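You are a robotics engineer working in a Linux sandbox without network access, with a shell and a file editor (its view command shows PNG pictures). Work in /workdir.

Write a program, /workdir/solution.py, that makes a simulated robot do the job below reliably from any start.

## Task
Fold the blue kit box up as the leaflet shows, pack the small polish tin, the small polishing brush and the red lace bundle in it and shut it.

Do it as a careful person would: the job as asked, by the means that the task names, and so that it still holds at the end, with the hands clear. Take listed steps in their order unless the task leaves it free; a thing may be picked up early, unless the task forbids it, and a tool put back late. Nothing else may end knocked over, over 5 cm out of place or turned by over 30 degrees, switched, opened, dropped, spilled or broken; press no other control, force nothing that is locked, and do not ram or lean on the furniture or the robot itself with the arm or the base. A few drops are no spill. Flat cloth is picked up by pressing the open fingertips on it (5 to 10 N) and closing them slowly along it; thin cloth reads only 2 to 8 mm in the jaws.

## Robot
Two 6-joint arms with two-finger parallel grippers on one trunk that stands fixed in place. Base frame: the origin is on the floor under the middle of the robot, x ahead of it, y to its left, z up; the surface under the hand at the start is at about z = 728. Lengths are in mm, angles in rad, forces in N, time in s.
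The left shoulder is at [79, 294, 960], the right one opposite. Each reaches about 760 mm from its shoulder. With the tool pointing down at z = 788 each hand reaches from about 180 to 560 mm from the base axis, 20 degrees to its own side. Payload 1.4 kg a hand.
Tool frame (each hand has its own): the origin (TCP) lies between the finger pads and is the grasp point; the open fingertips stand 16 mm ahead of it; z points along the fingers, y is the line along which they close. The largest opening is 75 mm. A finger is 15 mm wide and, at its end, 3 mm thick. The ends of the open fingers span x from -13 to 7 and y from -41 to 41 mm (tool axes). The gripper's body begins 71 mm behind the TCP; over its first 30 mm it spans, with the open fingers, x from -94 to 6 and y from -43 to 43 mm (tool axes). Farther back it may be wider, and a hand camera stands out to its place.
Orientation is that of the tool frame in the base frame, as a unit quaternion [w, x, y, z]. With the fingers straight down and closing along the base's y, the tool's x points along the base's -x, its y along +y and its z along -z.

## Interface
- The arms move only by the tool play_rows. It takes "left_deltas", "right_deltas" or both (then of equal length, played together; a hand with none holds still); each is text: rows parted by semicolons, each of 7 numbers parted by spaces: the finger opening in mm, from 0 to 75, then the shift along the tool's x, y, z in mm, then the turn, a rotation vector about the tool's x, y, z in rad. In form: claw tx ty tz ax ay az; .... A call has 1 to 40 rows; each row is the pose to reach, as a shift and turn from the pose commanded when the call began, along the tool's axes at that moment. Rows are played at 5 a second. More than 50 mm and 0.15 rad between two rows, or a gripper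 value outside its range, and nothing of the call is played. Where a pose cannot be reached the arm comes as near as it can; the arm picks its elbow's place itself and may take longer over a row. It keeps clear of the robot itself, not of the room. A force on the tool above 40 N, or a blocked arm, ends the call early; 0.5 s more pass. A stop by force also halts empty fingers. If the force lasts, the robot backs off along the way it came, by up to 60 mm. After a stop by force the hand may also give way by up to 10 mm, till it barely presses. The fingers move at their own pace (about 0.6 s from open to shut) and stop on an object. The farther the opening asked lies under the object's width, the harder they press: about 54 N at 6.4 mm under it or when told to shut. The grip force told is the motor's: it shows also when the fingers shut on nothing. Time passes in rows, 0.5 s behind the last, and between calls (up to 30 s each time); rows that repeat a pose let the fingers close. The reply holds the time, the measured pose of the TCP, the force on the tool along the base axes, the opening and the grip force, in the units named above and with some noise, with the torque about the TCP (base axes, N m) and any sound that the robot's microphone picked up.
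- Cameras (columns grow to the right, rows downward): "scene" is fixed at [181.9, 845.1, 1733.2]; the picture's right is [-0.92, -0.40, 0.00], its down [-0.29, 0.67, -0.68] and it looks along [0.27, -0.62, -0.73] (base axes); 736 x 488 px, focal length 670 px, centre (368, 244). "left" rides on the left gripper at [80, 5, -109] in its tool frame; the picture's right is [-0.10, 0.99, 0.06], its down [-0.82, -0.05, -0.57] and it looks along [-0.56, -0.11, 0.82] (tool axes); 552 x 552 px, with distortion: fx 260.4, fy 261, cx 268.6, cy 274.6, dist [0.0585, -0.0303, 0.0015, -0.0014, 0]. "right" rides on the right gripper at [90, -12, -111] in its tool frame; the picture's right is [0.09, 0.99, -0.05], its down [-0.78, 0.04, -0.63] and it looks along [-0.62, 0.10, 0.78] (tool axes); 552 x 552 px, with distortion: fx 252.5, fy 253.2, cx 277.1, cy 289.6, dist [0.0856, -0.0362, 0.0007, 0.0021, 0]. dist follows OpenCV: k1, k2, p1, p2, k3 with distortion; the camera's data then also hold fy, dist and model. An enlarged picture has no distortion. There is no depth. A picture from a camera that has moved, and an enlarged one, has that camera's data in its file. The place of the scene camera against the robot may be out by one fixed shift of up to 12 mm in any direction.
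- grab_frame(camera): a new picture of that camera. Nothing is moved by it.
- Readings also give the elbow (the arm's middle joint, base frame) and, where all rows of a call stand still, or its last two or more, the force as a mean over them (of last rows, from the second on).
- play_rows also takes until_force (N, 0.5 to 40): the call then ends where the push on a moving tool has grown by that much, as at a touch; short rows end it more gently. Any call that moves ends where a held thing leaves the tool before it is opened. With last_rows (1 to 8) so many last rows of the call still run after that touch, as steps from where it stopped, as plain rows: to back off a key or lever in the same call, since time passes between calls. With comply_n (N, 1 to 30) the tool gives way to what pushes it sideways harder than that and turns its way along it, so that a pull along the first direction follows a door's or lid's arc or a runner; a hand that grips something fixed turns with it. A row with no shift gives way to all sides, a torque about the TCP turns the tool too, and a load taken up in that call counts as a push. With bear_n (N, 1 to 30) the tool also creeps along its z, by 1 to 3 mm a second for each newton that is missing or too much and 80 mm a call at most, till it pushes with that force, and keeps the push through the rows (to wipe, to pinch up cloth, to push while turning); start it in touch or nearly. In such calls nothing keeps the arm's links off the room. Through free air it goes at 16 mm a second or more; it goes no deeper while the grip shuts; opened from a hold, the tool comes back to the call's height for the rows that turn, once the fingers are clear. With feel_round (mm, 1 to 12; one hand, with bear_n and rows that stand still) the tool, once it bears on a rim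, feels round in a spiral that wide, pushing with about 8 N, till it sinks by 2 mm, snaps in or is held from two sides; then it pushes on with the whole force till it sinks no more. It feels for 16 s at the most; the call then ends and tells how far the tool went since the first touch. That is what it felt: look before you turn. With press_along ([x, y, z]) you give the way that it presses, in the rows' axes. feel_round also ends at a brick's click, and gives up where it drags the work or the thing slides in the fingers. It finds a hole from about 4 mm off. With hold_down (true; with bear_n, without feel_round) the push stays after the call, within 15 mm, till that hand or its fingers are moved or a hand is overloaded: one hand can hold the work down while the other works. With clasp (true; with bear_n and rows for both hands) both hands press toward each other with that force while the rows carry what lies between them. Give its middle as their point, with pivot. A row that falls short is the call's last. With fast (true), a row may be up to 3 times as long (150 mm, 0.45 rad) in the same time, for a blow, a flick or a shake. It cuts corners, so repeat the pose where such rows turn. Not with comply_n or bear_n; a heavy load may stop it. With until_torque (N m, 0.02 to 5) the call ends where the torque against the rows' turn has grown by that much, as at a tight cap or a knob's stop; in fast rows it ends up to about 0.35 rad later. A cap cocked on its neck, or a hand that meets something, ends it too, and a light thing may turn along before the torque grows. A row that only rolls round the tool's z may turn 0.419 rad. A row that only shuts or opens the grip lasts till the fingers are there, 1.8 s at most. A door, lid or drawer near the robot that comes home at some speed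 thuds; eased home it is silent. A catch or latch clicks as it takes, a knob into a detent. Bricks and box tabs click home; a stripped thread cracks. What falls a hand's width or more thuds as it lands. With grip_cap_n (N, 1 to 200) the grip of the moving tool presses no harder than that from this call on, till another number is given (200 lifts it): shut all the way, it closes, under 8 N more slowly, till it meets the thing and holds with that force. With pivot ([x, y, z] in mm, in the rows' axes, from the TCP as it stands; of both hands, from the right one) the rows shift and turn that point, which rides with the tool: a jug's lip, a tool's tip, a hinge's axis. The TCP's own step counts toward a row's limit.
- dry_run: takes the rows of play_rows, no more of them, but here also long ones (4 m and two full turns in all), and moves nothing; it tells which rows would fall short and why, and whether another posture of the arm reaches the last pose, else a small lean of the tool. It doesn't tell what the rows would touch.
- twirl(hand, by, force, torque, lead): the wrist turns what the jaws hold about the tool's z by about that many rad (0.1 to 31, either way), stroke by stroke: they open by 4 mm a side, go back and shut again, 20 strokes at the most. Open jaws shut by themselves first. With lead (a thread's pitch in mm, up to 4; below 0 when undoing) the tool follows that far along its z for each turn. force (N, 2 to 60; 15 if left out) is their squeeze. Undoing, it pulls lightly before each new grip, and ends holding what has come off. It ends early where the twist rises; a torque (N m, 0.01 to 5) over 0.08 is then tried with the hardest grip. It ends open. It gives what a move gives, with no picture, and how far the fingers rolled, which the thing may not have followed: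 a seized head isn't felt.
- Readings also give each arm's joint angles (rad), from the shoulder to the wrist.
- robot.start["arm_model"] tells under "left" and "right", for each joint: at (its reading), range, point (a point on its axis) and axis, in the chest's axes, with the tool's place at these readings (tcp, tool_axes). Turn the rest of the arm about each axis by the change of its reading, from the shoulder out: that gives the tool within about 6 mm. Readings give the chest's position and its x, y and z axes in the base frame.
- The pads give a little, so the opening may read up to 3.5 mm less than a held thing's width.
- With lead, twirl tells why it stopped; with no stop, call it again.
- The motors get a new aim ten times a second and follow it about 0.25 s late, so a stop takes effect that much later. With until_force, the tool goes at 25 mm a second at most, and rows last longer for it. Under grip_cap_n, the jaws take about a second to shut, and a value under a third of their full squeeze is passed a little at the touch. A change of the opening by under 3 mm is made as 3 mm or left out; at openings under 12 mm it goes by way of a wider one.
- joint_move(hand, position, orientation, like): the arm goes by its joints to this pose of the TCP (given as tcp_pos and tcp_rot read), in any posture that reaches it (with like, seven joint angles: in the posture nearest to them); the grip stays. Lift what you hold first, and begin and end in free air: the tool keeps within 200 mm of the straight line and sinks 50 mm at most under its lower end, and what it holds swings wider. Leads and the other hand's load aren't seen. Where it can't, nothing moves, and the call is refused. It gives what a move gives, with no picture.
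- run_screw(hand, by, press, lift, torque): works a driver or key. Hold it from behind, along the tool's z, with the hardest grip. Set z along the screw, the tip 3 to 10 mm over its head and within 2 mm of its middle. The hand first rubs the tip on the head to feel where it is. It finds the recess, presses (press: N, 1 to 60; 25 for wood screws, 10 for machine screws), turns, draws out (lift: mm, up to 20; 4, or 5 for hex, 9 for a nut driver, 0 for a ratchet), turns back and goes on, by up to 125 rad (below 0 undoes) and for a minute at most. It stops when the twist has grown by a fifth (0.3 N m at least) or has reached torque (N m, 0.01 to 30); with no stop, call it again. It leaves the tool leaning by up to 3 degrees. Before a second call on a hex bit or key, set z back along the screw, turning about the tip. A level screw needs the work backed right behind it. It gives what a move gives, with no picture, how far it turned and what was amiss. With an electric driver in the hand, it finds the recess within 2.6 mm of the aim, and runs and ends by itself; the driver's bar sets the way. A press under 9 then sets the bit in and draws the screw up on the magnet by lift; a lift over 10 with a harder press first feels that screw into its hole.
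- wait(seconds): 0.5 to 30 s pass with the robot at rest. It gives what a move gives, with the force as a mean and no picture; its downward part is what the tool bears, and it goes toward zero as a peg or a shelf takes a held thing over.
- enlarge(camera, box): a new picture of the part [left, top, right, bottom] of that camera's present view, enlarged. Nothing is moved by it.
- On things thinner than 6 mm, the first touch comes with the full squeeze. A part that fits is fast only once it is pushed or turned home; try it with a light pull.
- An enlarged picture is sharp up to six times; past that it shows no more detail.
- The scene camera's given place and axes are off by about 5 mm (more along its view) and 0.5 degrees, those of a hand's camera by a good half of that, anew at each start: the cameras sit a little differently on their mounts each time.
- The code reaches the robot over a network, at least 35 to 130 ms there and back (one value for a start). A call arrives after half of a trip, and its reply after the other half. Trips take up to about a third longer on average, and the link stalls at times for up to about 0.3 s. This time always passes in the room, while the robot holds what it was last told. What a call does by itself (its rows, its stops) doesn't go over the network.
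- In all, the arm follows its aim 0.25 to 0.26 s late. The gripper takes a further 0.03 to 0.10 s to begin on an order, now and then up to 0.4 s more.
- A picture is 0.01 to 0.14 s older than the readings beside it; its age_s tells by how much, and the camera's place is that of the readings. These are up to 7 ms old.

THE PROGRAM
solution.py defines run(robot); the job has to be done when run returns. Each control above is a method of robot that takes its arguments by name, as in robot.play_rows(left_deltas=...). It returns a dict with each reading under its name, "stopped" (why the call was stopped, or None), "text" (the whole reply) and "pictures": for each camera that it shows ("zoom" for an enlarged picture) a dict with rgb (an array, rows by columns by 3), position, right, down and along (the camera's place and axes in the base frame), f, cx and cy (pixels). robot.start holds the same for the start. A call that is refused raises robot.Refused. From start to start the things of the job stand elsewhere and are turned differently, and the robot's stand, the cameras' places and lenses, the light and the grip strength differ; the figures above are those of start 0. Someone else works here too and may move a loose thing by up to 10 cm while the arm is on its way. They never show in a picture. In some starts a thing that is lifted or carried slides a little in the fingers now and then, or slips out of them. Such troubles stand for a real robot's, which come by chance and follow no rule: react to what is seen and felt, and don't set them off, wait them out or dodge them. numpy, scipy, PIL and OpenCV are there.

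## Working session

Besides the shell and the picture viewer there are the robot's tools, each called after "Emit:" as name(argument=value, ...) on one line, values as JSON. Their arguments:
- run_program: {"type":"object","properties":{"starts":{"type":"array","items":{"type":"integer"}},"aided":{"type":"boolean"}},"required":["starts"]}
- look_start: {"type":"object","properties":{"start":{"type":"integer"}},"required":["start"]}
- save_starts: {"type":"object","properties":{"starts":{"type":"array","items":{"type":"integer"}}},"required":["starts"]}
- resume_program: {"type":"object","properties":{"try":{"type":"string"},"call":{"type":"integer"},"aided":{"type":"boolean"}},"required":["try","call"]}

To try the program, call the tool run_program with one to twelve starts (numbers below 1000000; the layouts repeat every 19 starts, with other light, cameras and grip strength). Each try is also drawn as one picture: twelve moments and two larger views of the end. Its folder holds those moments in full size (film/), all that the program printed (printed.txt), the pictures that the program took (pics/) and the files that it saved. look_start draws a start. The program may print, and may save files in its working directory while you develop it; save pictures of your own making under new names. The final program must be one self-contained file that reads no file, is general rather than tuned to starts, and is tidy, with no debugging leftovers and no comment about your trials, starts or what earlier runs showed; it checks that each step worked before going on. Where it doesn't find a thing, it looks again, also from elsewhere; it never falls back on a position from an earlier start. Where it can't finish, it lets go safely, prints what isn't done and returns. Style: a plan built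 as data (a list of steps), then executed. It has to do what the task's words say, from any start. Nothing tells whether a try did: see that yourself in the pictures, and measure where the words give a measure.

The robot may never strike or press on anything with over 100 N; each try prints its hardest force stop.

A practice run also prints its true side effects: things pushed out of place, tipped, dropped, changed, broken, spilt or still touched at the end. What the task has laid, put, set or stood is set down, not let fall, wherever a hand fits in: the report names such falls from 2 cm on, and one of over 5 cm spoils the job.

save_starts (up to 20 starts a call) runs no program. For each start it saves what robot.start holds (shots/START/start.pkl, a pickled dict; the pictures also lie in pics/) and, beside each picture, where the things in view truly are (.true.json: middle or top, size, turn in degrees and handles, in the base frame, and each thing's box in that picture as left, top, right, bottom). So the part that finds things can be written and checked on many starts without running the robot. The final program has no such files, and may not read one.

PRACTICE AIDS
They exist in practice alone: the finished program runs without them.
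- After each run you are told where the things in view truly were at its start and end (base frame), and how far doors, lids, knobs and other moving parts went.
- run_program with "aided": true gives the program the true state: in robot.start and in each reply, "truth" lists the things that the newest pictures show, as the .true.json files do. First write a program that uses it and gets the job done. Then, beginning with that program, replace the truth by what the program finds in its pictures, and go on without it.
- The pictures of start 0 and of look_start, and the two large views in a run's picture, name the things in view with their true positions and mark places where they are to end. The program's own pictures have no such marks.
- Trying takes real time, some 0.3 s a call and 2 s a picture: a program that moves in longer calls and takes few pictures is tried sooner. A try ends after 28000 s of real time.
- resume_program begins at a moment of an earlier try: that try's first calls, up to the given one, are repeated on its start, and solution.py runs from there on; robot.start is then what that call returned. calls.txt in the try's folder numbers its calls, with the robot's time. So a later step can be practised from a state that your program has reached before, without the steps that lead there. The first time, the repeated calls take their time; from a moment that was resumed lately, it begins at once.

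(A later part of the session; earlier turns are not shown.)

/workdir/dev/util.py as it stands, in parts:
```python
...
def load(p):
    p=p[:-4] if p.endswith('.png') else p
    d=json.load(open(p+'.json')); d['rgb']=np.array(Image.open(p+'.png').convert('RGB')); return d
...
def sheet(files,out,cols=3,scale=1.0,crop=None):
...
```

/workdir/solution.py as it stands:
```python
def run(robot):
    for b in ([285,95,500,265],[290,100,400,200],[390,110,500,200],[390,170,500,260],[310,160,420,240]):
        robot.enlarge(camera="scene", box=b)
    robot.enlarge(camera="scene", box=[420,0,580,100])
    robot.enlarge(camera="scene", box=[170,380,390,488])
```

View /tmp/a.png

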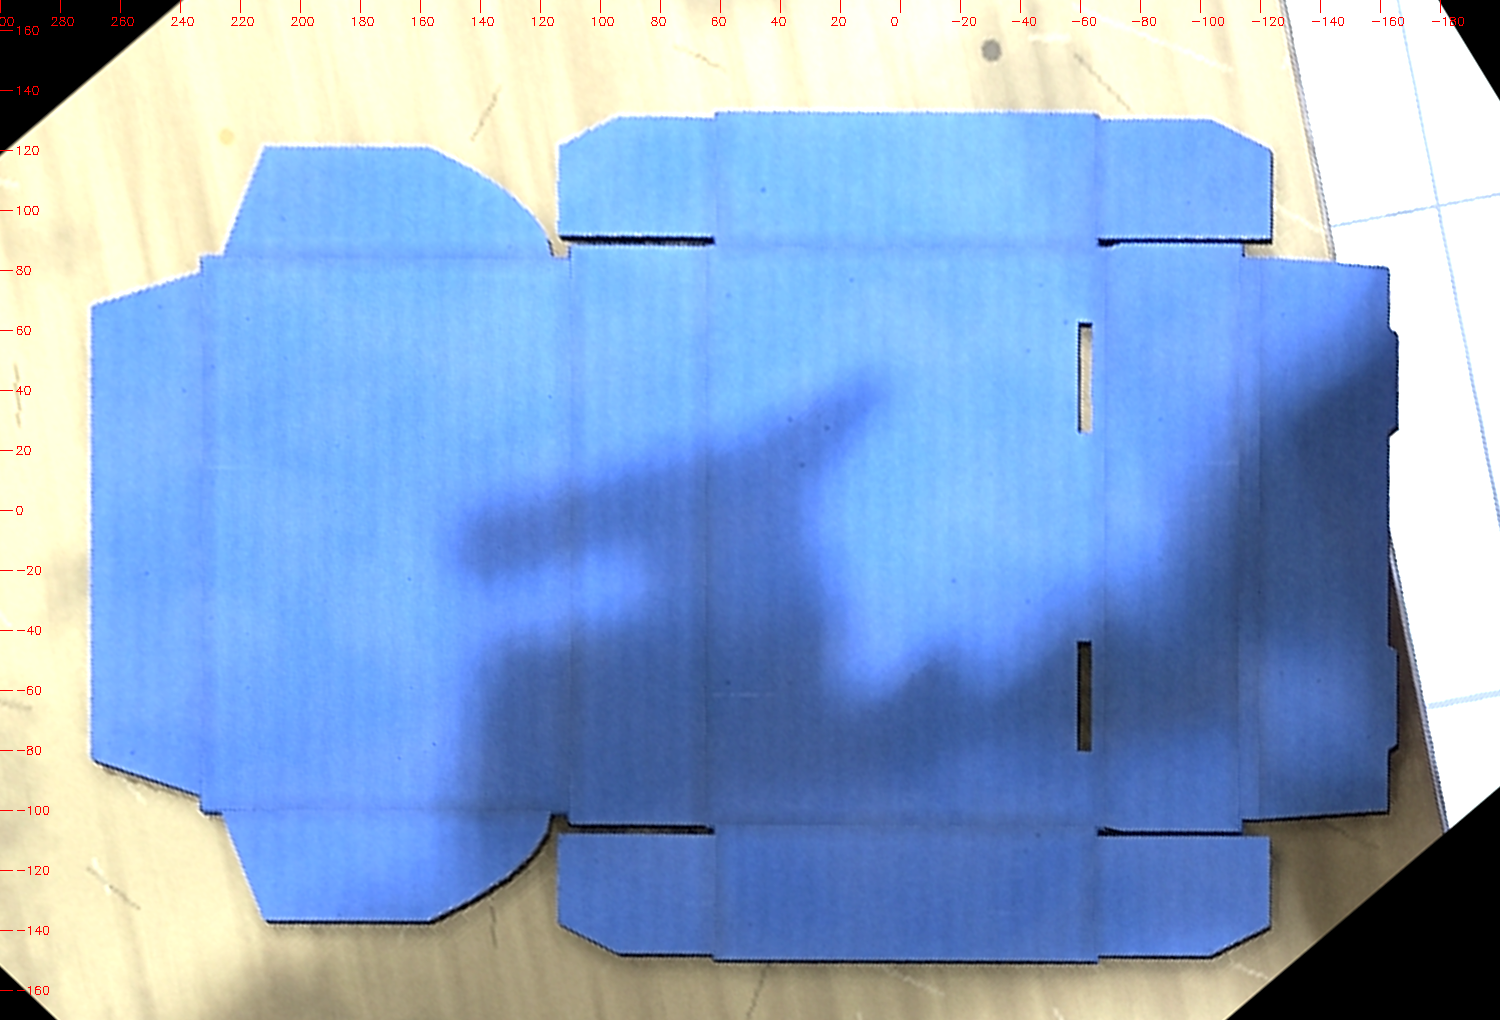

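View /tmp/b.png

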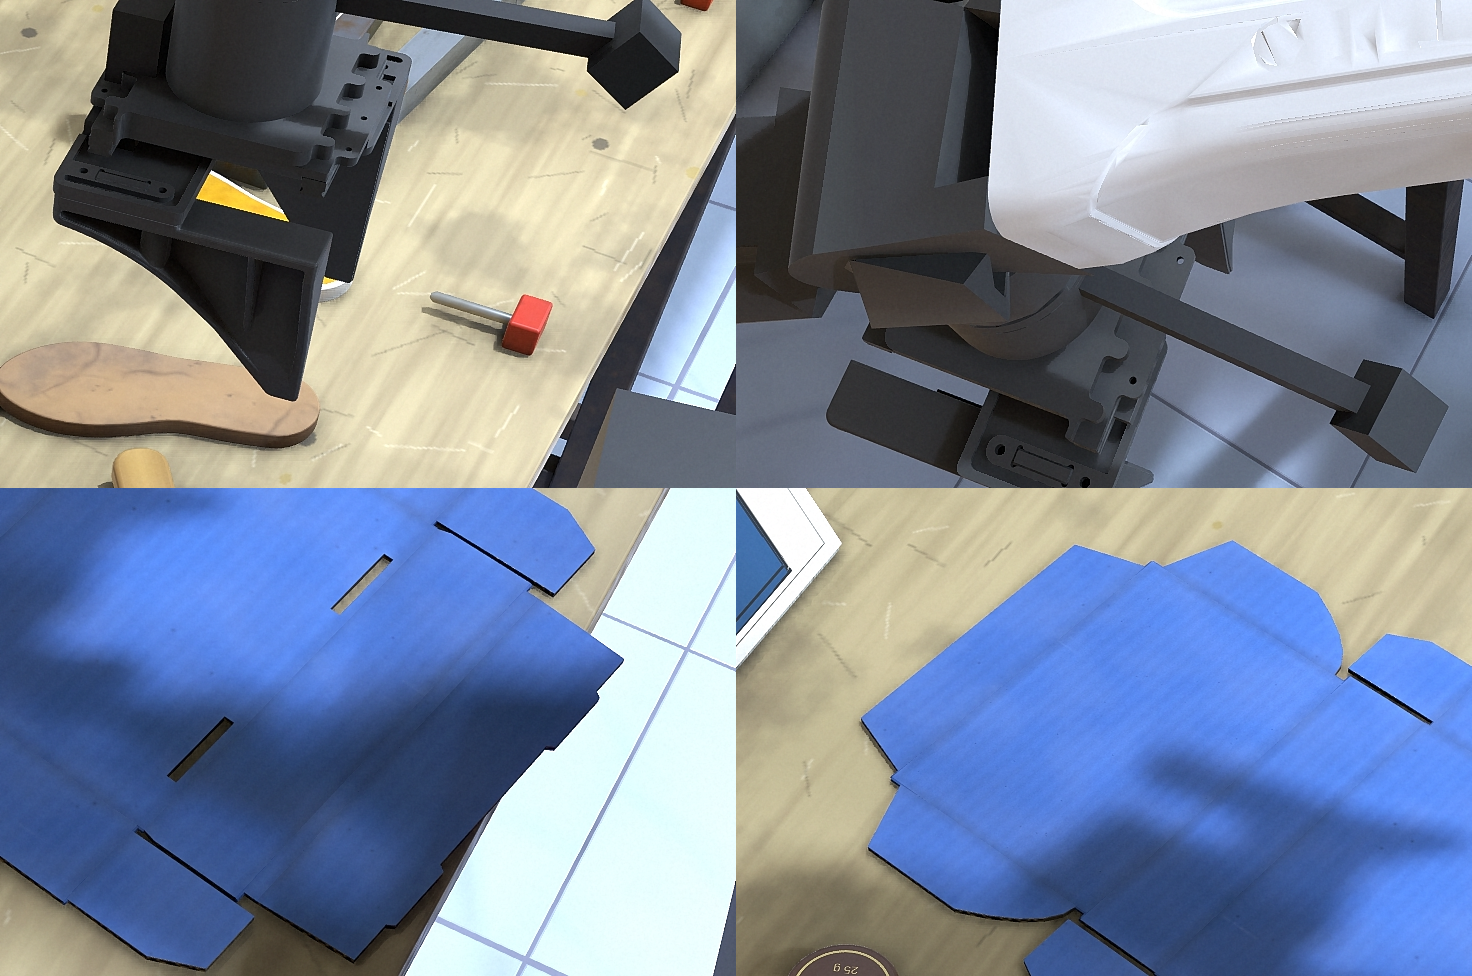

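View /workdir/runs/003_start2/film.png

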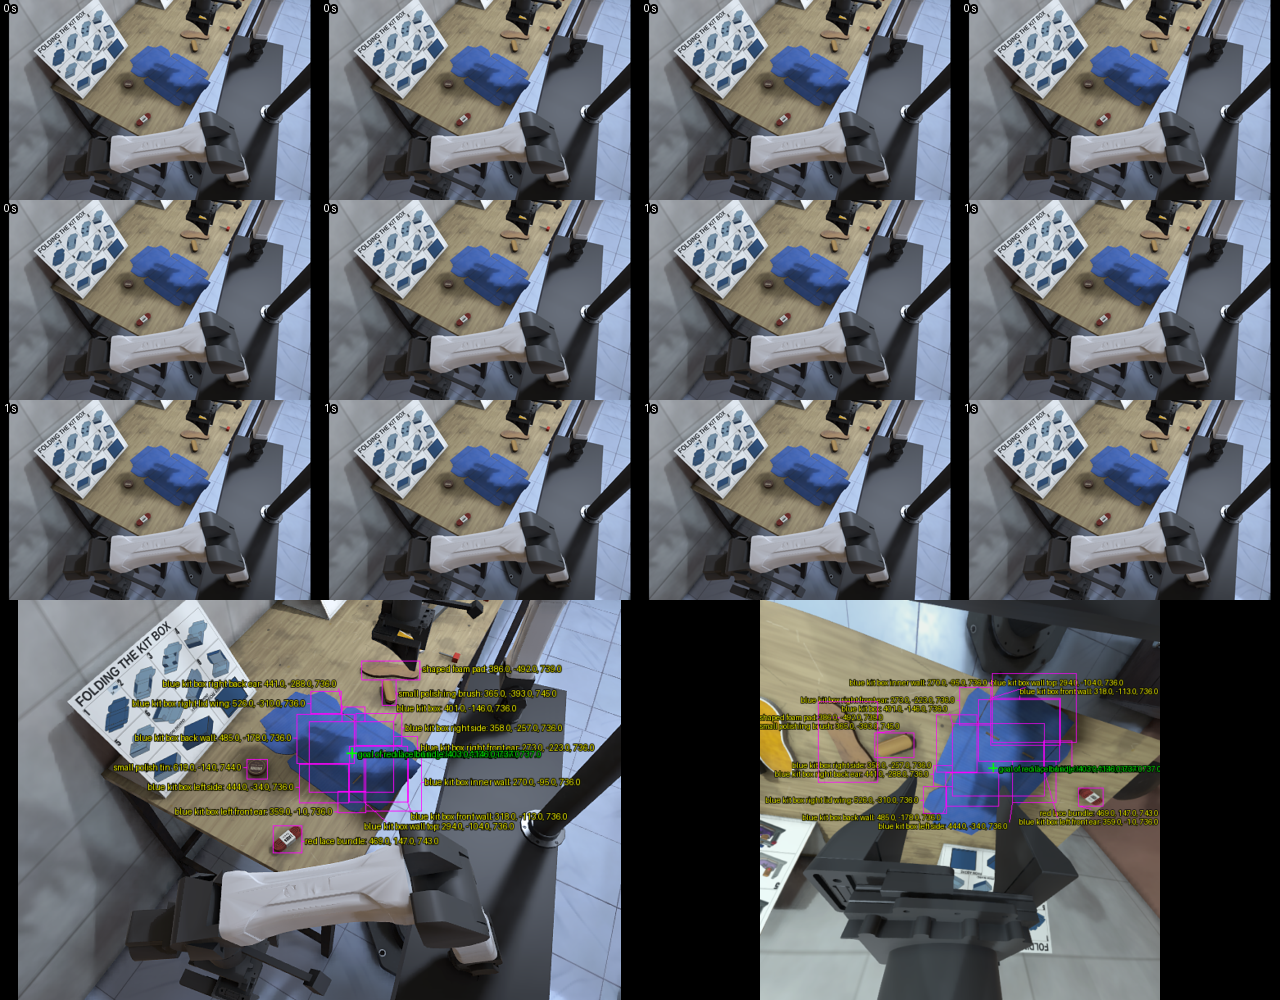

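```bash
cd /workdir; pip list 2>/dev/null | head -40
cat > dev/lib0.py <<'EOF'
import numpy as np, pickle, time
from scipy.spatial.transform import Rotation as Rot
np.set_printoptions(precision=1, suppress=True, linewidth=200)
def unit(v): v=np.asarray(v,float); return v/np.linalg.norm(v)
def q2R(q): return Rot.from_quat([q[1],q[2],q[3],q[0]]).as_matrix()
def R2q(R): x,y,z,w=Rot.from_matrix(R).as_quat(); return [float(w),float(x),float(y),float(z)]
def rot(axis,deg): return Rot.from_rotvec(unit(axis)*np.radians(deg)).as_matrix()
def rv(R): return Rot.from_matrix(R).as_rotvec()
def frame(z,x):
    z=unit(z); x=unit(np.asarray(x,float)-z*np.dot(x,z)); return np.stack([x,np.cross(z,x),z],1)
DOWN=frame([0,0,-1],[-1,0,0])
class Rig:
    def __init__(s,robot):
        s.r=robot; s.last=robot.start; s.truth={}
        s.cmd={h:[np.array(s.last[h+'_tcp_pos'],float),q2R(s.last[h+'_tcp_rot']),float(np.clip(s.last[h+'_opening'],0,75))] for h in('left','right')}
        s.note(robot.start); s.log=[]
    def note(s,r):
        if 'left_tcp_pos' in r: s.last=r
        for t in r.get('truth') or []: s.truth[t['name'].replace('blue kit box ','')]=t
        return r
    def pos(s,h): return np.array(s.last[h+'_tcp_pos'])
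    def R(s,h): return q2R(s.last[h+'_tcp_rot'])
    def show(s,h,tag=''):
        print(tag,h,'cmd',s.cmd[h][0],'err',s.pos(h)-s.cmd[h][0],'rerr',np.degrees(rv(s.R(h)@s.cmd[h][1].T)),'F',s.last[h+'_force'],'op',s.last[h+'_opening'],s.last.get('stopped'))
    def go(s,step=30,**kw):
        paths={h:kw.pop(h) for h in('left','right') if h in kw}
        n=max(len(p) for p in paths.values()); rows={h:[] for h in paths}; cur={h:s.cmd[h] for h in paths}
        for i in range(n):
            nx={h:p[min(i,len(p)-1)] for h,p in paths.items()}
            k=max(1,*[int(np.ceil(max(np.linalg.norm(np.asarray(nx[h][0])-cur[h][0])/step,np.linalg.norm(rv(cur[h][1].T@nx[h][1]))/0.13))) for h in paths])
            for h in paths:
                w=rv(cur[h][1].T@nx[h][1])
                for j in range(1,k+1):
                    rows[h].append([cur[h][0]+(np.asarray(nx[h][0])-cur[h][0])*j/k,cur[h][1]@Rot.from_rotvec(w*j/k).as_matrix(),nx[h][2]])
                cur[h]=rows[h][-1]
        N=len(next(iter(rows.values())))
        for a in range(0,N,40):
            arg={}
            for h in paths:
                p0,R0,_=s.cmd[h]
                arg[h+'_deltas']=';'.join(' '.join('%.5f'%v for v in [c,*(R0.T@(p-p0)),*rv(R0.T@R)]) for p,R,c in rows[h][a:a+40])
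            r=s.note(s.r.play_rows(**arg,**kw))
            for h in paths: s.cmd[h]=rows[h][a:a+40][-1]
            if r['stopped']:
                print('STOP',r['stopped'])
                for h in paths: s.cmd[h]=[s.pos(h),s.cmd[h][1],s.cmd[h][2]]
                break
        return r
    def angles(s,tag='',cams=('scene',)):
        seen={}
        for c in cams:
            r=s.note(s.r.grab_frame(camera=c))
            for t in r['truth']:
                if 'now' in t: seen[t['name'][13:]]=t['now']
        b=s.truth['blue kit box']
        print(tag,b['centre'],b['yaw'],b.get('tilt'),{k:v for k,v in seen.items() if abs(v)>0.5})
    def box(s):
        b=s.truth['blue kit box']; B=rot([0,0,1],b['yaw']); c=np.array([b['centre'][0],b['centre'][1],b['foot_top_z'][0]])
        return c,B
    def zoom(s,P,w=150):
        pic=s.r.start['pictures']['scene'] if 'scene' in s.r.start.get('pictures',{}) else s.__dict__.setdefault('sc',None) or s.__dict__.__setitem__('sc',s.r.grab_frame(camera='scene')['pictures']['scene']) or s.sc
        d=np.asarray(P)-pic['position']; z=d@pic['along']; u=pic['cx']+pic['f']*(d@pic['right'])/z; v=pic['cy']+pic['f']*(d@pic['down'])/z
        return s.note(s.r.enlarge(camera='scene',box=[int(max(0,u-w)),int(max(0,v-w*.66)),int(min(736,u+w)),int(min(488,v+w*.66))]))
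def tip(P,R,c=0,off=(0,0,16)): return (np.asarray(P,float)-R@np.array(off,float),R,c)
EOF
cat > dev/e1.py <<'EOF'
def run(robot):
    g=Rig(robot); c,B=g.box(); W=lambda x,y,z: c+B@np.array([x,y,z],float)
    t=time.time()
    r=g.go(right=[tip(W(20,0,40),DOWN)])
    print(time.time()-t, list(r.keys()), r['text'], list(r['pictures'].keys()))
    g.show('right')
    for z in (20,15,10,7,4,2,0,-2,-4,-6,-8,-10):
        g.go(right=[tip(W(20,0,z),DOWN)],step=5); g.show('right',z)
    RL=rot([1,0,0],-25)@DOWN
    g.go(left=[tip(W(-165,0,40),RL)])
    for z in (20,15,10,7,4,2,0,-2,-4):
        g.go(left=[tip(W(-165,0,z),RL)],step=5); g.show('left',z)
    robot.grab_frame(camera='left'); robot.grab_frame(camera='right')
    for x in (-155,-150,-145,-140,-135):
        g.go(left=[tip(W(x,0,-2),RL)],step=3); g.show('left',x)
    g.zoom(W(-120,0,10),50)
    for a in range(10,100,10):
        g.go(left=[tip(W(-96.5-39*np.cos(np.radians(a)),0,39*np.sin(np.radians(a))),RL)],step=3); g.show('left',a)
        if a%30==0: g.angles(a); g.zoom(W(-120,0,10),50)
    g.go(left=[tip(W(-160,0,60),RL)],step=10); g.angles('released')
    r=robot.wait(seconds=10); print(r['text']); g.angles('later')
    print(robot.dry_run(left_deltas='0 0 0 0 0 0 0; 0 -500 0 0 0 0 0')['text'])
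EOF
cat dev/lib0.py dev/e1.py > solution.py
```

```text
(no output)
```

Emit:
run_program(starts=[1], aided=true)

```text
start 1: the program ran to its end; ended at 52 s after 51 calls; force stops 0; side effects: kit box is still touched; picture: runs/004_start1/film.png
truly, at the start (base frame, mm): blue kit box middle [324.0, 42.0, 725.0], turned -97.0 degrees; small polish tin middle [360.0, 237.0, 733.0], turned -152.0 degrees; blue kit box inside top [326.0, 41.0, 726.0], turned -97.0 degrees; small polishing brush middle [595.0, 180.0, 734.0], turned -62.0 degrees; red lace bundle middle [331.0, -351.0, 732.0], turned 87.0 degrees; blue kit box right side middle [310.0, -77.0, 725.0], turned to 0.0 degrees (shut 90.0, open 0.0); blue kit box right back ear middle [398.0, -87.0, 725.0], turned to 0.0 degrees (shut 90.0, open 0.0); blue kit box right front ear middle [219.0, -66.0, 725.0], turned to -0.0 degrees (shut 90.0, open 0.0); blue kit box left side middle [338.0, 160.0, 725.0], turned to 0.0 degrees (shut 90.0, open 0.0); blue kit box left front ear middle [246.0, 170.0, 725.0], turned to -0.0 degrees (shut 90.0, open 0.0); blue kit box right lid wing middle [486.0, -87.0, 725.0], turned to 0.0 degrees (shut 90.0, open 0.0); blue kit box back wall middle [413.0, 31.0, 725.0], turned to -0.0 degrees (shut 90.0, open 0.0); blue kit box front wall middle [235.0, 52.0, 725.0], turned to -0.0 degrees (shut 90.0, open 0.0); blue kit box wall top middle [210.0, 55.0, 725.0], turned to -0.0 degrees (shut 90.0, open 0.0); blue kit box left back ear middle [426.0, 150.0, 725.0], turned to 0.0 degrees (shut 90.0, open 0.0); blue kit box inner wall middle [184.0, 58.0, 725.0], turned to -0.0 degrees (shut 90.0, open 0.0)
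truly, at the end (base frame, mm): blue kit box middle [324.0, 42.0, 725.0], turned -97.0 degrees; small polish tin middle [359.0, 238.0, 733.0], turned -152.0 degrees; blue kit box inside top [326.0, 41.0, 726.0], turned -97.0 degrees; small polishing brush middle [595.0, 180.0, 734.0], turned -62.0 degrees; red lace bundle middle [331.0, -351.0, 732.0], turned 87.0 degrees; blue kit box left side middle [338.0, 160.0, 725.0], turned to -0.0 degrees (shut 90.0, open 0.0); blue kit box back wall middle [413.0, 31.0, 725.0], turned to 0.0 degrees (shut 90.0, open 0.0); blue kit box front wall middle [235.0, 52.0, 725.0], turned to -0.0 degrees (shut 90.0, open 0.0); blue kit box right side middle [310.0, -77.0, 725.0], turned to 0.0 degrees (shut 90.0, open 0.0); blue kit box left front ear middle [246.0, 170.0, 725.0], turned to 0.0 degrees (shut 90.0, open 0.0); blue kit box wall top middle [210.0, 55.0, 725.0], turned to -0.0 degrees (shut 90.0, open 0.0); blue kit box left back ear middle [426.0, 150.0, 725.0], turned to 0.0 degrees (shut 90.0, open 0.0); blue kit box right back ear middle [398.0, -87.0, 725.0], turned to 0.0 degrees (shut 90.0, open 0.0); blue kit box right front ear middle [219.0, -66.0, 725.0], turned to -0.0 degrees (shut 90.0, open 0.0); blue kit box inner wall middle [184.0, 58.0, 725.0], turned to 0.0 degrees (shut 90.0, open 0.0); blue kit box lid middle [496.0, 22.0, 725.0], turned to -0.0 degrees (shut 90.0, open 0.0)
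truly, parts that move: blue kit box right side turns from 90 (shut) to 0 (open) degrees: 0 at the start, 0 to 0 on the way, 0 at the end; blue kit box right back ear turns from 90 (shut) to 0 (open) degrees: 0 at the start, 0 to 0 on the way, 0 at the end; blue kit box right front ear turns from 90 (shut) to 0 (open) degrees: -0 at the start, -0 to -0 on the way, -0 at the end; blue kit box left side turns from 90 (shut) to 0 (open) degrees: 0 at the start, 0 to 0 on the way, -0 at the end; blue kit box left front ear turns from 90 (shut) to 0 (open) degrees: -0 at the start, -0 to -0 on the way, 0 at the end; blue kit box right lid wing turns from 90 (shut) to 0 (open) degrees: 0 at the start, 0 to 0 on the way, 0 at the end; blue kit box back wall turns from 90 (shut) to 0 (open) degrees: -0 at the start, -0 to -0 on the way, 0 at the end; blue kit box front wall turns from 90 (shut) to 0 (open) degrees: -0 at the start, -0 to -0 on the way, -0 at the end
197.6 735.5] err [ 6.  -0.7  6.3] rerr [-0.8 -1.1 -0.3] F [0.7, 1.8, 2.4] op 0.0 None
-145 left cmd [341.7 192.7 735.5] err [ 4.4 -0.7  6. ] rerr [-0.8 -0.9 -0.3] F [0.0, 1.1, 2.2] op 0.0 None
-140 left cmd [341.1 187.7 735.5] err [ 4.6 -0.4  5.4] rerr [-0.8 -0.9 -0.3] F [1.5, 1.8, 1.5] op 0.0 None
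-135 left cmd [340.5 182.8 735.5] err [5.  4.  5.1] rerr [-0.5 -0.7  0.1] F [1.1, 3.3, 4.3] op 0.0 None
10 left cmd [340.4 182.7 744.3] err [ 5.1  4.1 -3.3] rerr [-0.2 -0.8  0.3] F [2.7, 3.2, -0.2] op 0.0 None
20 left cmd [340.2 180.9 750.8] err [ 1.3  3.6 -6.4] rerr [ 0.2 -0.  -0.2] F [3.2, 1.0, -3.4] op 0.0 None
30 left cmd [339.9 178.1 757. ] err [ 1.4  2.5 -6.7] rerr [ 0.2 -0.2 -0.2] F [3.9, 0.5, -3.6] op 0.0 None
30 [324.0, 42.0, 725.0] -97.0 0 {}
40 left cmd [339.4 174.2 762.6] err [ 1.7  1.3 -6.7] rerr [ 0.  -0.2 -0.2] F [4.9, 0.3, -3.4] op 0.0 None
50 left cmd [338.8 169.4 767.4] err [ 0.5  2.5 -6.8] rerr [ 0.   0.1 -0.1] F [3.5, 0.3, -3.9] op 0.0 None
60 left cmd [338.1 163.9 771.3] err [ 0.5  1.8 -6.4] rerr [ 0.   0.2 -0.3] F [3.9, 0.6, -3.5] op 0.0 None
60 [324.0, 42.0, 725.0] -97.0 0 {}
70 left cmd [337.4 157.8 774.1] err [-0.1  1.  -5.7] rerr [-0.1  0.2 -0.3] F [3.1, 0.7, -3.3] op 0.0 None
80 left cmd [336.6 151.3 775.9] err [-1.5  1.  -5.9] rerr [-0.2  0.5 -0.3] F [2.9, -0.4, -3.8] op 0.0 None
90 left cmd [335.8 144.5 776.5] err [-3.6  1.7 -6. ] rerr [-0.2  1.  -0.3] F [2.2, 0.6, -3.2] op 0.0 None
90 [324.0, 42.0, 725.0] -97.0 0 {}
released [324.0, 42.0, 725.0] -97.0 0 {}
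clock: 51.5
left_tcp_pos: [335.4, 207.0, 789.6]
left_tcp_rot: [-0.012, -0.006, 0.977, -0.212]
left_force: [-0.9, -0.9, -3.1]
left_mean force: [-0.13, -0.91, -3.31]
left_wrist_torque: [0.03, -0.04, 0.02]
left_opening: 0.0
left_grip_force: 43.1
left_joint angles: [0.073, 0.494, 0.0, 2.105, 0.534, 1.143, 0.089]
left_elbow: [205.1, 288.9, 1192.2]
right_tcp_pos: [324.9, 27.5, 744.2]
right_tcp_rot: [0.004, -0.002, 1.0, 0.012]
right_force: [-1.6, -1.1, 5.1]
right_mean force: [-1.13, -1.18, 5.58]
right_wrist_torque: [-0.04, -0.03, -0.02]
right_opening: 0.0
right_grip_force: 42.9
right_joint angles: [0.812, 0.927, 0.0, 1.442, 0.75, 1.56, 0.806]
right_elbow: [219.3, -132.0, 1118.1]
chest position: [0.0, 0.1, 959.9]
chest axes: [[1.0, 0.0, 0.0001], [0.0, 1.0, 0.0], [-0.0001, 0.0, 1.0]]
later [324.0, 42.0, 725.0] -97.0 0 {}
left hand would fall short: row 2 (row 2: the arm can't take that pose from this posture; short by 293.0 mm and 0.0 rad; no clear posture reaches the last pose from here)
```

```bash
cd /workdir; grep -v "^left_\|^right_\|^chest" runs/004_start1/printed.txt | head -32 | cut -c1-600; ls runs/004_start1/pics | grep png; cd dev; python3 -c "
from util import *
import glob
f=sorted(glob.glob('../runs/004_start1/pics/*.png'))[3:]
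sheet([x for x in f if 'scene' not in x][:4],'/tmp/a.png',2)"
```

```text
0.9647681713104248 ['stopped', 'text', 'clock', 'left_tcp_pos', 'left_tcp_rot', 'left_force', 'left_wrist_torque', 'left_opening', 'left_grip_force', 'left_joint angles', 'left_elbow', 'right_tcp_pos', 'right_tcp_rot', 'right_force', 'right_wrist_torque', 'right_opening', 'right_grip_force', 'right_joint angles', 'right_elbow', "right joints allow a turn about the tool's z of", 'chest position', 'chest axes', 'truth', 'pictures'] clock: 2.2
right joints allow a turn about the tool's z of: [1.222, -0.698]
 right cmd [321.6  22.1 779. ] err [-5.4 -2.2  5.2] rerr [-0.1  1.   0.6] F [-3.6, -5.0, 1.1] op 0.0 None
20 right cmd [321.6  22.1 759. ] err [ 1.7  3.9 10.6] rerr [ 1.  -0.1  0.3] F [-1.9, -1.7, 1.8] op 0.0 None
15 right cmd [321.6  22.1 754. ] err [ 2.8  4.8 11.1] rerr [ 1.3 -0.3  0.3] F [-0.2, 0.1, 2.0] op 0.0 None
10 right cmd [321.6  22.1 749. ] err [ 3.2  5.2 12.5] rerr [ 1.4 -0.5  0.2] F [0.2, -0.2, 2.0] op 0.0 None
7 right cmd [321.6  22.1 746. ] err [ 3.1  5.5 12.7] rerr [ 1.4 -0.5  0.2] F [-1.0, -0.5, 2.3] op 0.0 None
4 right cmd [321.6  22.1 743. ] err [ 2.4  5.4 11.5] rerr [ 1.3 -0.3  0.3] F [-0.4, -0.4, 3.1] op 0.0 None
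2 right cmd [321.6  22.1 741. ] err [ 3.2  5.4 11.6] rerr [ 1.4 -0.5  0.3] F [-0.8, -0.8, 1.6] op 0.0 None
0 right cmd [321.6  22.1 739. ] err [ 2.8  5.8 12.2] rerr [ 1.4 -0.5  0.3] F [-0.6, -0.7, 2.0] op 0.0 None
-2 right cmd [321.6  22.1 737. ] err [ 2.7  5.  10.4] rerr [ 1.3 -0.3  0.2] F [-1.4, -1.0, 2.2] op 0.0 None
-4 right cmd [321.6  22.1 735. ] err [ 3.1  5.9 10.6] rerr [ 1.4 -0.5  0.3] F [-0.9, -0.3, 2.7] op 0.0 None
-6 right cmd [321.6  22.1 733. ] err [ 3.1  5.6 11.4] rerr [ 1.3 -0.5  0.3] F [-1.9, -1.5, 3.4] op 0.0 None
-8 right cmd [321.6  22.1 731. ] err [ 3.3  5.4 13.3] rerr [ 1.4 -0.5  0.2] F [-1.1, -1.0, 3.5] op 0.0 None
-10 right cmd [321.6  22.1 729. ] err [ 3.1  5.6 15.2] rerr [ 1.4 -0.5  0.3] F [-2.0, -2.7, 4.8] op 0.0 None
20 left cmd [344.1 212.5 757.5] err [2.4 0.2 6.6] rerr [ 0.6 -0.5 -0. ] F [0.2, -0.7, 2.0] op 0.0 None
15 left cmd [344.1 212.5 752.5] err [2.5 0.2 7.1] rerr [ 0.6 -0.7  0. ] F [0.9, -0.8, 2.7] op 0.0 None
10 left cmd [344.1 212.5 747.5] err [2.5 0.1 6.7] rerr [ 0.6 -0.7  0. ] F [0.2, 0.1, 3.3] op 0.0 None
7 left cmd [344.1 212.5 744.5] err [ 3.  -0.1  6.1] rerr [ 0.6 -0.7  0. ] F [0.3, 0.5, 2.6] op 0.0 None
4 left cmd [344.1 212.5 741.5] err [ 3.1 -1.1  6.4] rerr [-0.1 -0.7  0. ] F [-0.8, -0.3, 3.2] op 0.0 None
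2 left cmd [344.1 212.5 739.5] err [ 3.4 -1.7  7.6] rerr [-0.2 -0.7  0. ] F [-1.0, -0.8, 3.0] op 0.0 None
0 left cmd [344.1 212.5 737.5] err [ 2.9 -2.8  7.7] rerr [-0.5 -0.6  0. ] F [-1.5, -0.7, 3.9] op 0.0 None
-2 left cmd [344.1 212.5 735.5] err [ 3.  -3.7  7.7] rerr [-0.9 -0.6  0. ] F [-1.4, -0.9, 4.2] op 0.0 None
-4 left cmd [344.1 212.5 733.5] err [ 3.  -3.8  9.5] rerr [-0.9 -0.6  0. ] F [-1.0, -1.2, 4.2] op 0.0 None
-155 left cmd [342.9 202.6 735.5] err [ 5.3 -0.5  6.5] rerr [-0.8 -1.1 -0.3] F [0.3, 1.1, 1.8] op 0.0 None
-150 left cmd [342.3 197.6 735.5] err [ 6.  -0.7  6.3] rerr [-0.8 -1.1 -0.3] F [0.7, 1.8, 2.4] op 0.0 None
-145 left cmd [341.7 192.7 735.5] err [ 4.4 -0.7  6. ] rerr [-0.8 -0.9 -0.3] F [0.0, 1.1, 2.2] op 0.0 None
-140 left cmd [341.1 187.7 735.5] err [ 4.6 -0.4  5.4] rerr [-0.8 -0.9 -0.3] F [1.5, 1.8, 1.5] op 0.0 None
-135 left cmd [340.5 182.8 735.5] err [5.  4.  5.1] rerr [-0.5 -0.7  0.1] F [1.1, 3.3, 4.3] op 0.0 None
10 left cmd [340.4 182.7 744.3] err [ 5.1  4.1 -3.3] rerr [-0.2 -0.8  0.3] F [2.7, 3.2, -0.2] op 0.0 None
20 left cmd [340.2 180.9 750.8] err [ 1.3  3.6 -6.4] rerr [ 0.2 -0.  -0.2] F [3.2, 1.0, -3.4] op 0.0 None
30 left cmd [339.9 178.1 757. ] err [ 1.4  2.5 -6.7] rerr [ 0.2 -0.2 -0.2] F [3.9, 0.5, -3.6] op 0.0 None
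000_left.png
000_right.png
000_scene.png
028_left.png
029_right.png
036_zoom.png
040_scene.png
041_zoom.png
045_scene.png
046_zoom.png
050_scene.png
051_zoom.png
053_scene.png
056_scene.png
```

View /tmp/a.png

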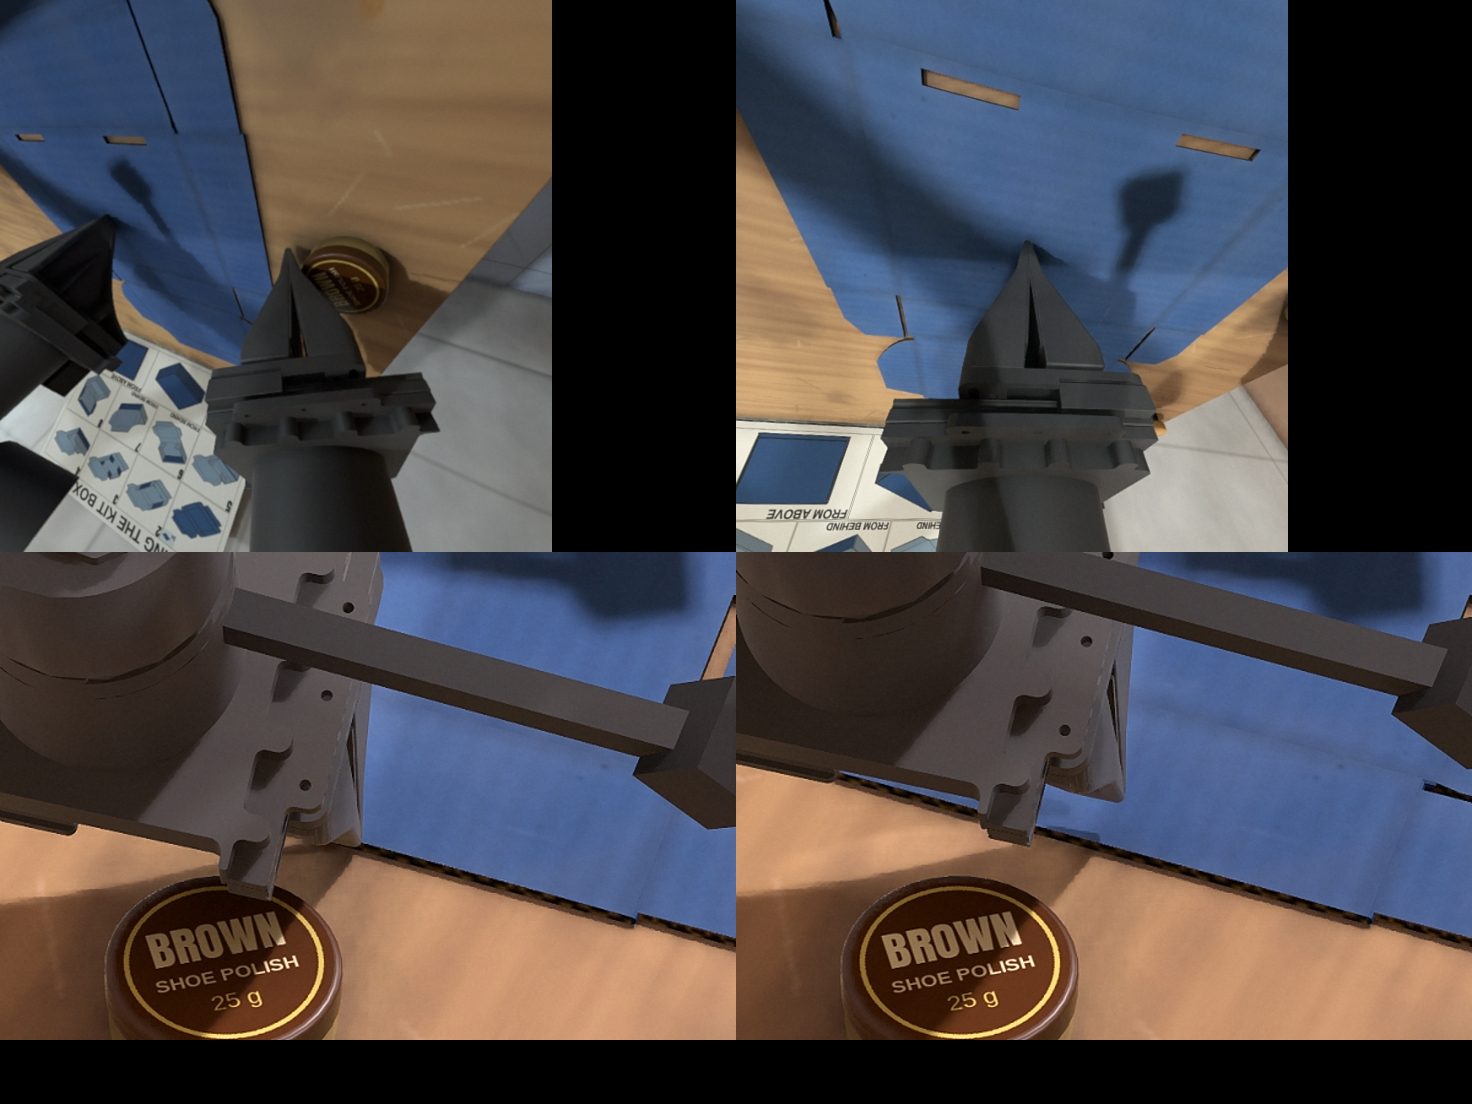

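```bash
cd /workdir/dev; cat > t1.py <<'EOF'
import pickle,numpy as np
from lib0 import *
np.set_printoptions(precision=4, suppress=True, linewidth=200)
for s in (0,1,2,7):
  st=pickle.load(open(f'../shots/{s}/start.pkl','rb'))
  for h in ('left','right'):
    m=st['arm_model'][h]; P=np.array(m['point'],float); A=np.array(m['axis'],float); tcp=np.array(m['tcp']); T=np.array(m['tool_axes']).T
    q0=np.array([0,0,0,np.pi/2,np.pi/2,np.pi/2,0])
    for i in range(7):
        if i==2: continue
        R=Rot.from_rotvec(unit(A[i])*(q0[i]-m['at'][i])).as_matrix()
        P[i+1:]=(P[i+1:]-P[i])@R.T+P[i]; A[i+1:]=A[i+1:]@R.T; tcp=R@(tcp-P[i])+P[i]; T=R@T
    print(s,h,np.round(P[[0,1,3,4,5,6]],1).tolist(),np.round(tcp,1),np.round(T,4).ravel(), st['chest position'], np.array(m['tcp'])+[0,0,960]-st[h+'_tcp_pos'])
    if s==0: print(A)
EOF
python3 t1.py
```

```text
0 left [[60.0, 300.0, -40.9], [80.1, 299.9, 0.0], [80.0, 300.0, 264.0], [325.0, 300.0, 324.0], [364.5, 300.0, 250.0], [325.0, 300.0, 214.7]] [281.  300.   83.7] [-1.      0.      0.     -0.      1.     -0.0001  0.      0.     -1.    ] [-0.1, 0.1, 960.1] [-0.3  0.2 -0.1]
[[ 0.      0.     -1.    ]
 [ 0.0001  1.      0.    ]
 [ 0.      0.      0.    ]
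 [ 0.0001  1.      0.    ]
 [ 0.0001  1.     -0.    ]
 [ 1.     -0.0001 -0.    ]
 [-0.      0.0001  1.    ]]
0 right [[60.0, -300.0, -40.9], [80.0, -300.0, 0.0], [80.0, -300.0, 264.0], [325.0, -300.0, 324.0], [364.5, -300.0, 250.0], [325.0, -300.0, 214.7]] [ 281.  -299.9   83.7] [-1.     -0.0001  0.     -0.0001  1.      0.0001 -0.      0.0001 -1.    ] [-0.1, 0.1, 960.1] [-0.1  0.2  0. ]
[[ 0.      0.      1.    ]
 [-0.0001  1.      0.    ]
 [ 0.      0.      0.    ]
 [-0.0001  1.      0.    ]
 [-0.0001  1.      0.    ]
 [-1.     -0.0001 -0.    ]
 [ 0.      0.0001 -1.    ]]
1 left [[60.0, 300.0, -40.9], [80.0, 300.0, -0.0], [80.0, 299.9, 264.0], [325.0, 299.9, 324.0], [364.5, 300.0, 250.0], [325.1, 300.0, 214.7]] [281.1 300.   83.7] [-1.     -0.      0.0001  0.      1.      0.     -0.      0.0001 -1.    ] [0.0, 0.1, 959.9] [-0.1  0.   0.1]
1 right [[60.0, -300.0, -40.9], [80.0, -300.0, 0.0], [80.0, -300.0, 264.0], [325.0, -300.0, 324.0], [364.5, -300.0, 250.0], [325.0, -300.0, 214.7]] [ 280.9 -300.    83.7] [-1.     -0.     -0.0002  0.      1.     -0.0001  0.0002 -0.     -1.    ] [0.0, 0.1, 959.9] [ 0.   0.2 -0.1]
2 left [[60.0, 300.0, -40.9], [80.0, 300.0, -0.0], [80.0, 300.0, 264.0], [325.0, 300.0, 324.0], [364.5, 300.0, 250.0], [325.0, 300.0, 214.7]] [281.1 300.   83.7] [-1.     -0.0001  0.0001 -0.0001  1.     -0.     -0.0001  0.0001 -1.    ] [0.0, -0.2, 959.9] [-0.1  0.1  0.2]
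2 right [[60.0, -300.0, -40.9], [80.0, -299.9, 0.0], [80.0, -300.0, 264.0], [325.0, -299.9, 324.0], [364.5, -299.9, 250.0], [325.0, -300.0, 214.7]] [ 281.  -300.    83.7] [-1.      0.     -0.0001  0.      1.      0.0001  0.0001  0.0001 -1.    ] [0.0, -0.2, 959.9] [0.1 0.  0. ]
7 left [[60.0, 300.0, -40.9], [80.0, 299.9, -0.0], [80.0, 300.0, 264.0], [325.0, 300.0, 323.9], [364.5, 300.0, 250.0], [325.0, 300.0, 214.7]] [281.  300.   83.7] [-1.     -0.      0.     -0.      1.      0.0001 -0.      0.0001 -1.    ] [-0.2, 0.0, 960.1] [-0.1 -0.1  0.1]
7 right [[60.0, -300.0, -40.9], [80.0, -299.9, 0.0], [80.0, -299.9, 264.0], [325.0, -300.0, 324.0], [364.5, -300.0, 250.0], [324.9, -300.0, 214.7]] [ 281.  -299.9   83.7] [-1.     -0.      0.0001 -0.      1.      0.0001 -0.      0.     -1.    ] [-0.2, 0.0, 960.1] [ 0.1 -0.1  0. ]
```

```bash
cd /workdir/dev; cat > kin0.py <<'EOF'
SIDE={'left':1.0,'right':-1.0}
def rx(a): c,s=np.cos(a),np.sin(a); return np.array([[1,0,0],[0,c,-s],[0,s,c]])
def ry(a): c,s=np.cos(a),np.sin(a); return np.array([[c,0,s],[0,1,0],[-s,0,c]])
def rz(a): c,s=np.cos(a),np.sin(a); return np.array([[c,-s,0],[s,c,0],[0,0,1]])
def fk(h,a):
    Y=rz(a[0]); p=np.array([20.,0,0])+ry(a[1])@[0,0,264]+ry(a[1]+a[2]-np.pi/2)@[245,0,60]
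    P=ry(a[1]+a[2]+a[3]-np.pi); R=Y@P@rx(a[4])@rz(a[5])@DOWN
    return np.array([60,300*SIDE[h],960])+Y@(p+P@[0,0,-74])+R@[44,0,166.3],R
def ik(h,p,R):
    w=p-R@[44,0,166.3]-[60,300*SIDE[h],960]; a0=np.arctan2(w[1],w[0]); M=rz(-a0)@R@DOWN.T
    th=np.arctan2(M[0,2],M[2,2]); a4=-np.arcsin(np.clip(M[1,2],-1,1)); a5=np.arctan2(M[1,0],M[1,1])
    j=rz(-a0)@w+ry(th)@[0,0,74]-[20,0,0]; d=np.hypot(j[0],j[2]); l1,l2=264,np.hypot(245,60)
    ce=(d*d-l1*l1-l2*l2)/(2*l1*l2); e=np.arccos(np.clip(ce,-1,1))
    a1=np.arctan2(j[0],j[2])-np.arctan2(l2*np.sin(e),l1+l2*np.cos(e)); a2=e+np.arctan2(60,245)
    a=np.array([a0,a1,a2,th+np.pi-a1-a2,a4,a5])
    return a, bool(ce<0.995 and -1.5<a1<2.03 and a2<3.0 and abs(a[3])<1.51 and abs(a4)<1.51 and abs(a5)<2.03)
def joints(h,q):
    s=SIDE[h]; return np.array([-s*q[0],q[1],q[3],q[4],s*(q[5]-np.pi/2),s*q[6]])
EOF
cat > e2.py <<'EOF'
def run(robot):
    g=Rig(robot); c,B=g.box(); W=lambda x,y,z: c+B@np.array([x,y,z],float)
    rng=np.random.default_rng(int(c[0])); log=[]
    park={h:(np.array([300,SIDE[h]*400,980.]),DOWN,0) for h in SIDE}
    for h in SIDE:
        r=robot.joint_move(hand=h,position=list(park[h][0]),orientation=R2q(DOWN)); g.note(r); g.cmd[h]=[park[h][0],DOWN,75]; g.show(h)
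    for h in SIDE:
        for k in range(22):
            while True:
                R=rot([0,0,1],rng.uniform(-60,60)-SIDE[h]*30)@DOWN; R=rot([1,0,0],-SIDE[h]*rng.uniform(-10,40))@rot([0,1,0],rng.uniform(-40,15))@R
                t=tip(W(rng.uniform(-100,100),rng.uniform(-30,150),rng.uniform(50,120)),R,0 if k%2 else 75)
                a,ok=ik(h,t[0],R)
                if ok and abs(a[5])<1.6: break
            r=g.go(**{h:[t]},step=rng.choice([10,30]))
            e=dict(h=h,cmd=g.cmd[h],r={k:v for k,v in r.items() if k!='pictures'}); log.append(e)
            r=robot.grab_frame(camera=h); e['pic']=dict(r['pictures'][h]); e['r2']={k:v for k,v in r.items() if k!='pictures'}
            for j in range(5):
                p,R,cl=g.cmd[h]; sc=rng.choice([2,5,10])
                r=g.go(**{h:[(p+rng.normal(size=3)*sc*[1,1,.5],Rot.from_rotvec(rng.normal(size=3)*0.003*sc).as_matrix()@R,cl)]},step=rng.choice([3,10]))
                log.append(dict(h=h,cmd=g.cmd[h],r={k:v for k,v in r.items() if k!='pictures'}))
            r=robot.wait(seconds=2); log.append(dict(h=h,cmd=g.cmd[h],r={k:v for k,v in r.items() if k!='pictures'},wait=1))
        g.go(**{h:[park[h]]})
    pickle.dump(log,open('log.pkl','wb'))
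EOF
cat lib0.py kin0.py e2.py > ../solution.py
cat lib0.py kin0.py > k.py; python3 -c "
from k import *
st=pickle.load(open('../shots/0/start.pkl','rb'))
np.set_printoptions(precision=3)
for h in SIDE:
  a=joints(h,st[h+'_joint angles']); p,R=fk(h,a); print(a,p,st[h+'_tcp_pos'],ik(h,p,R))
a=np.array([.3,.5,1.2,.4,.6,-.7]); print(ik('left',*fk('left',a)))
"
```

```text
[-0.307  0.272  1.681  1.185  0.007  0.297] [341.888 198.384 938.05 ] [342.0, 198.4, 937.8] (array([-0.307,  0.272,  1.681,  1.185,  0.007,  0.297]), True)
[ 0.611  0.386  1.529  1.225 -0.002 -0.593] [319.809 -88.454 937.97 ] [319.8, -88.8, 938.1] (array([ 0.611,  0.386,  1.529,  1.225, -0.002, -0.593]), True)
(array([ 0.3,  0.5,  1.2,  0.4,  0.6, -0.7]), True)
```

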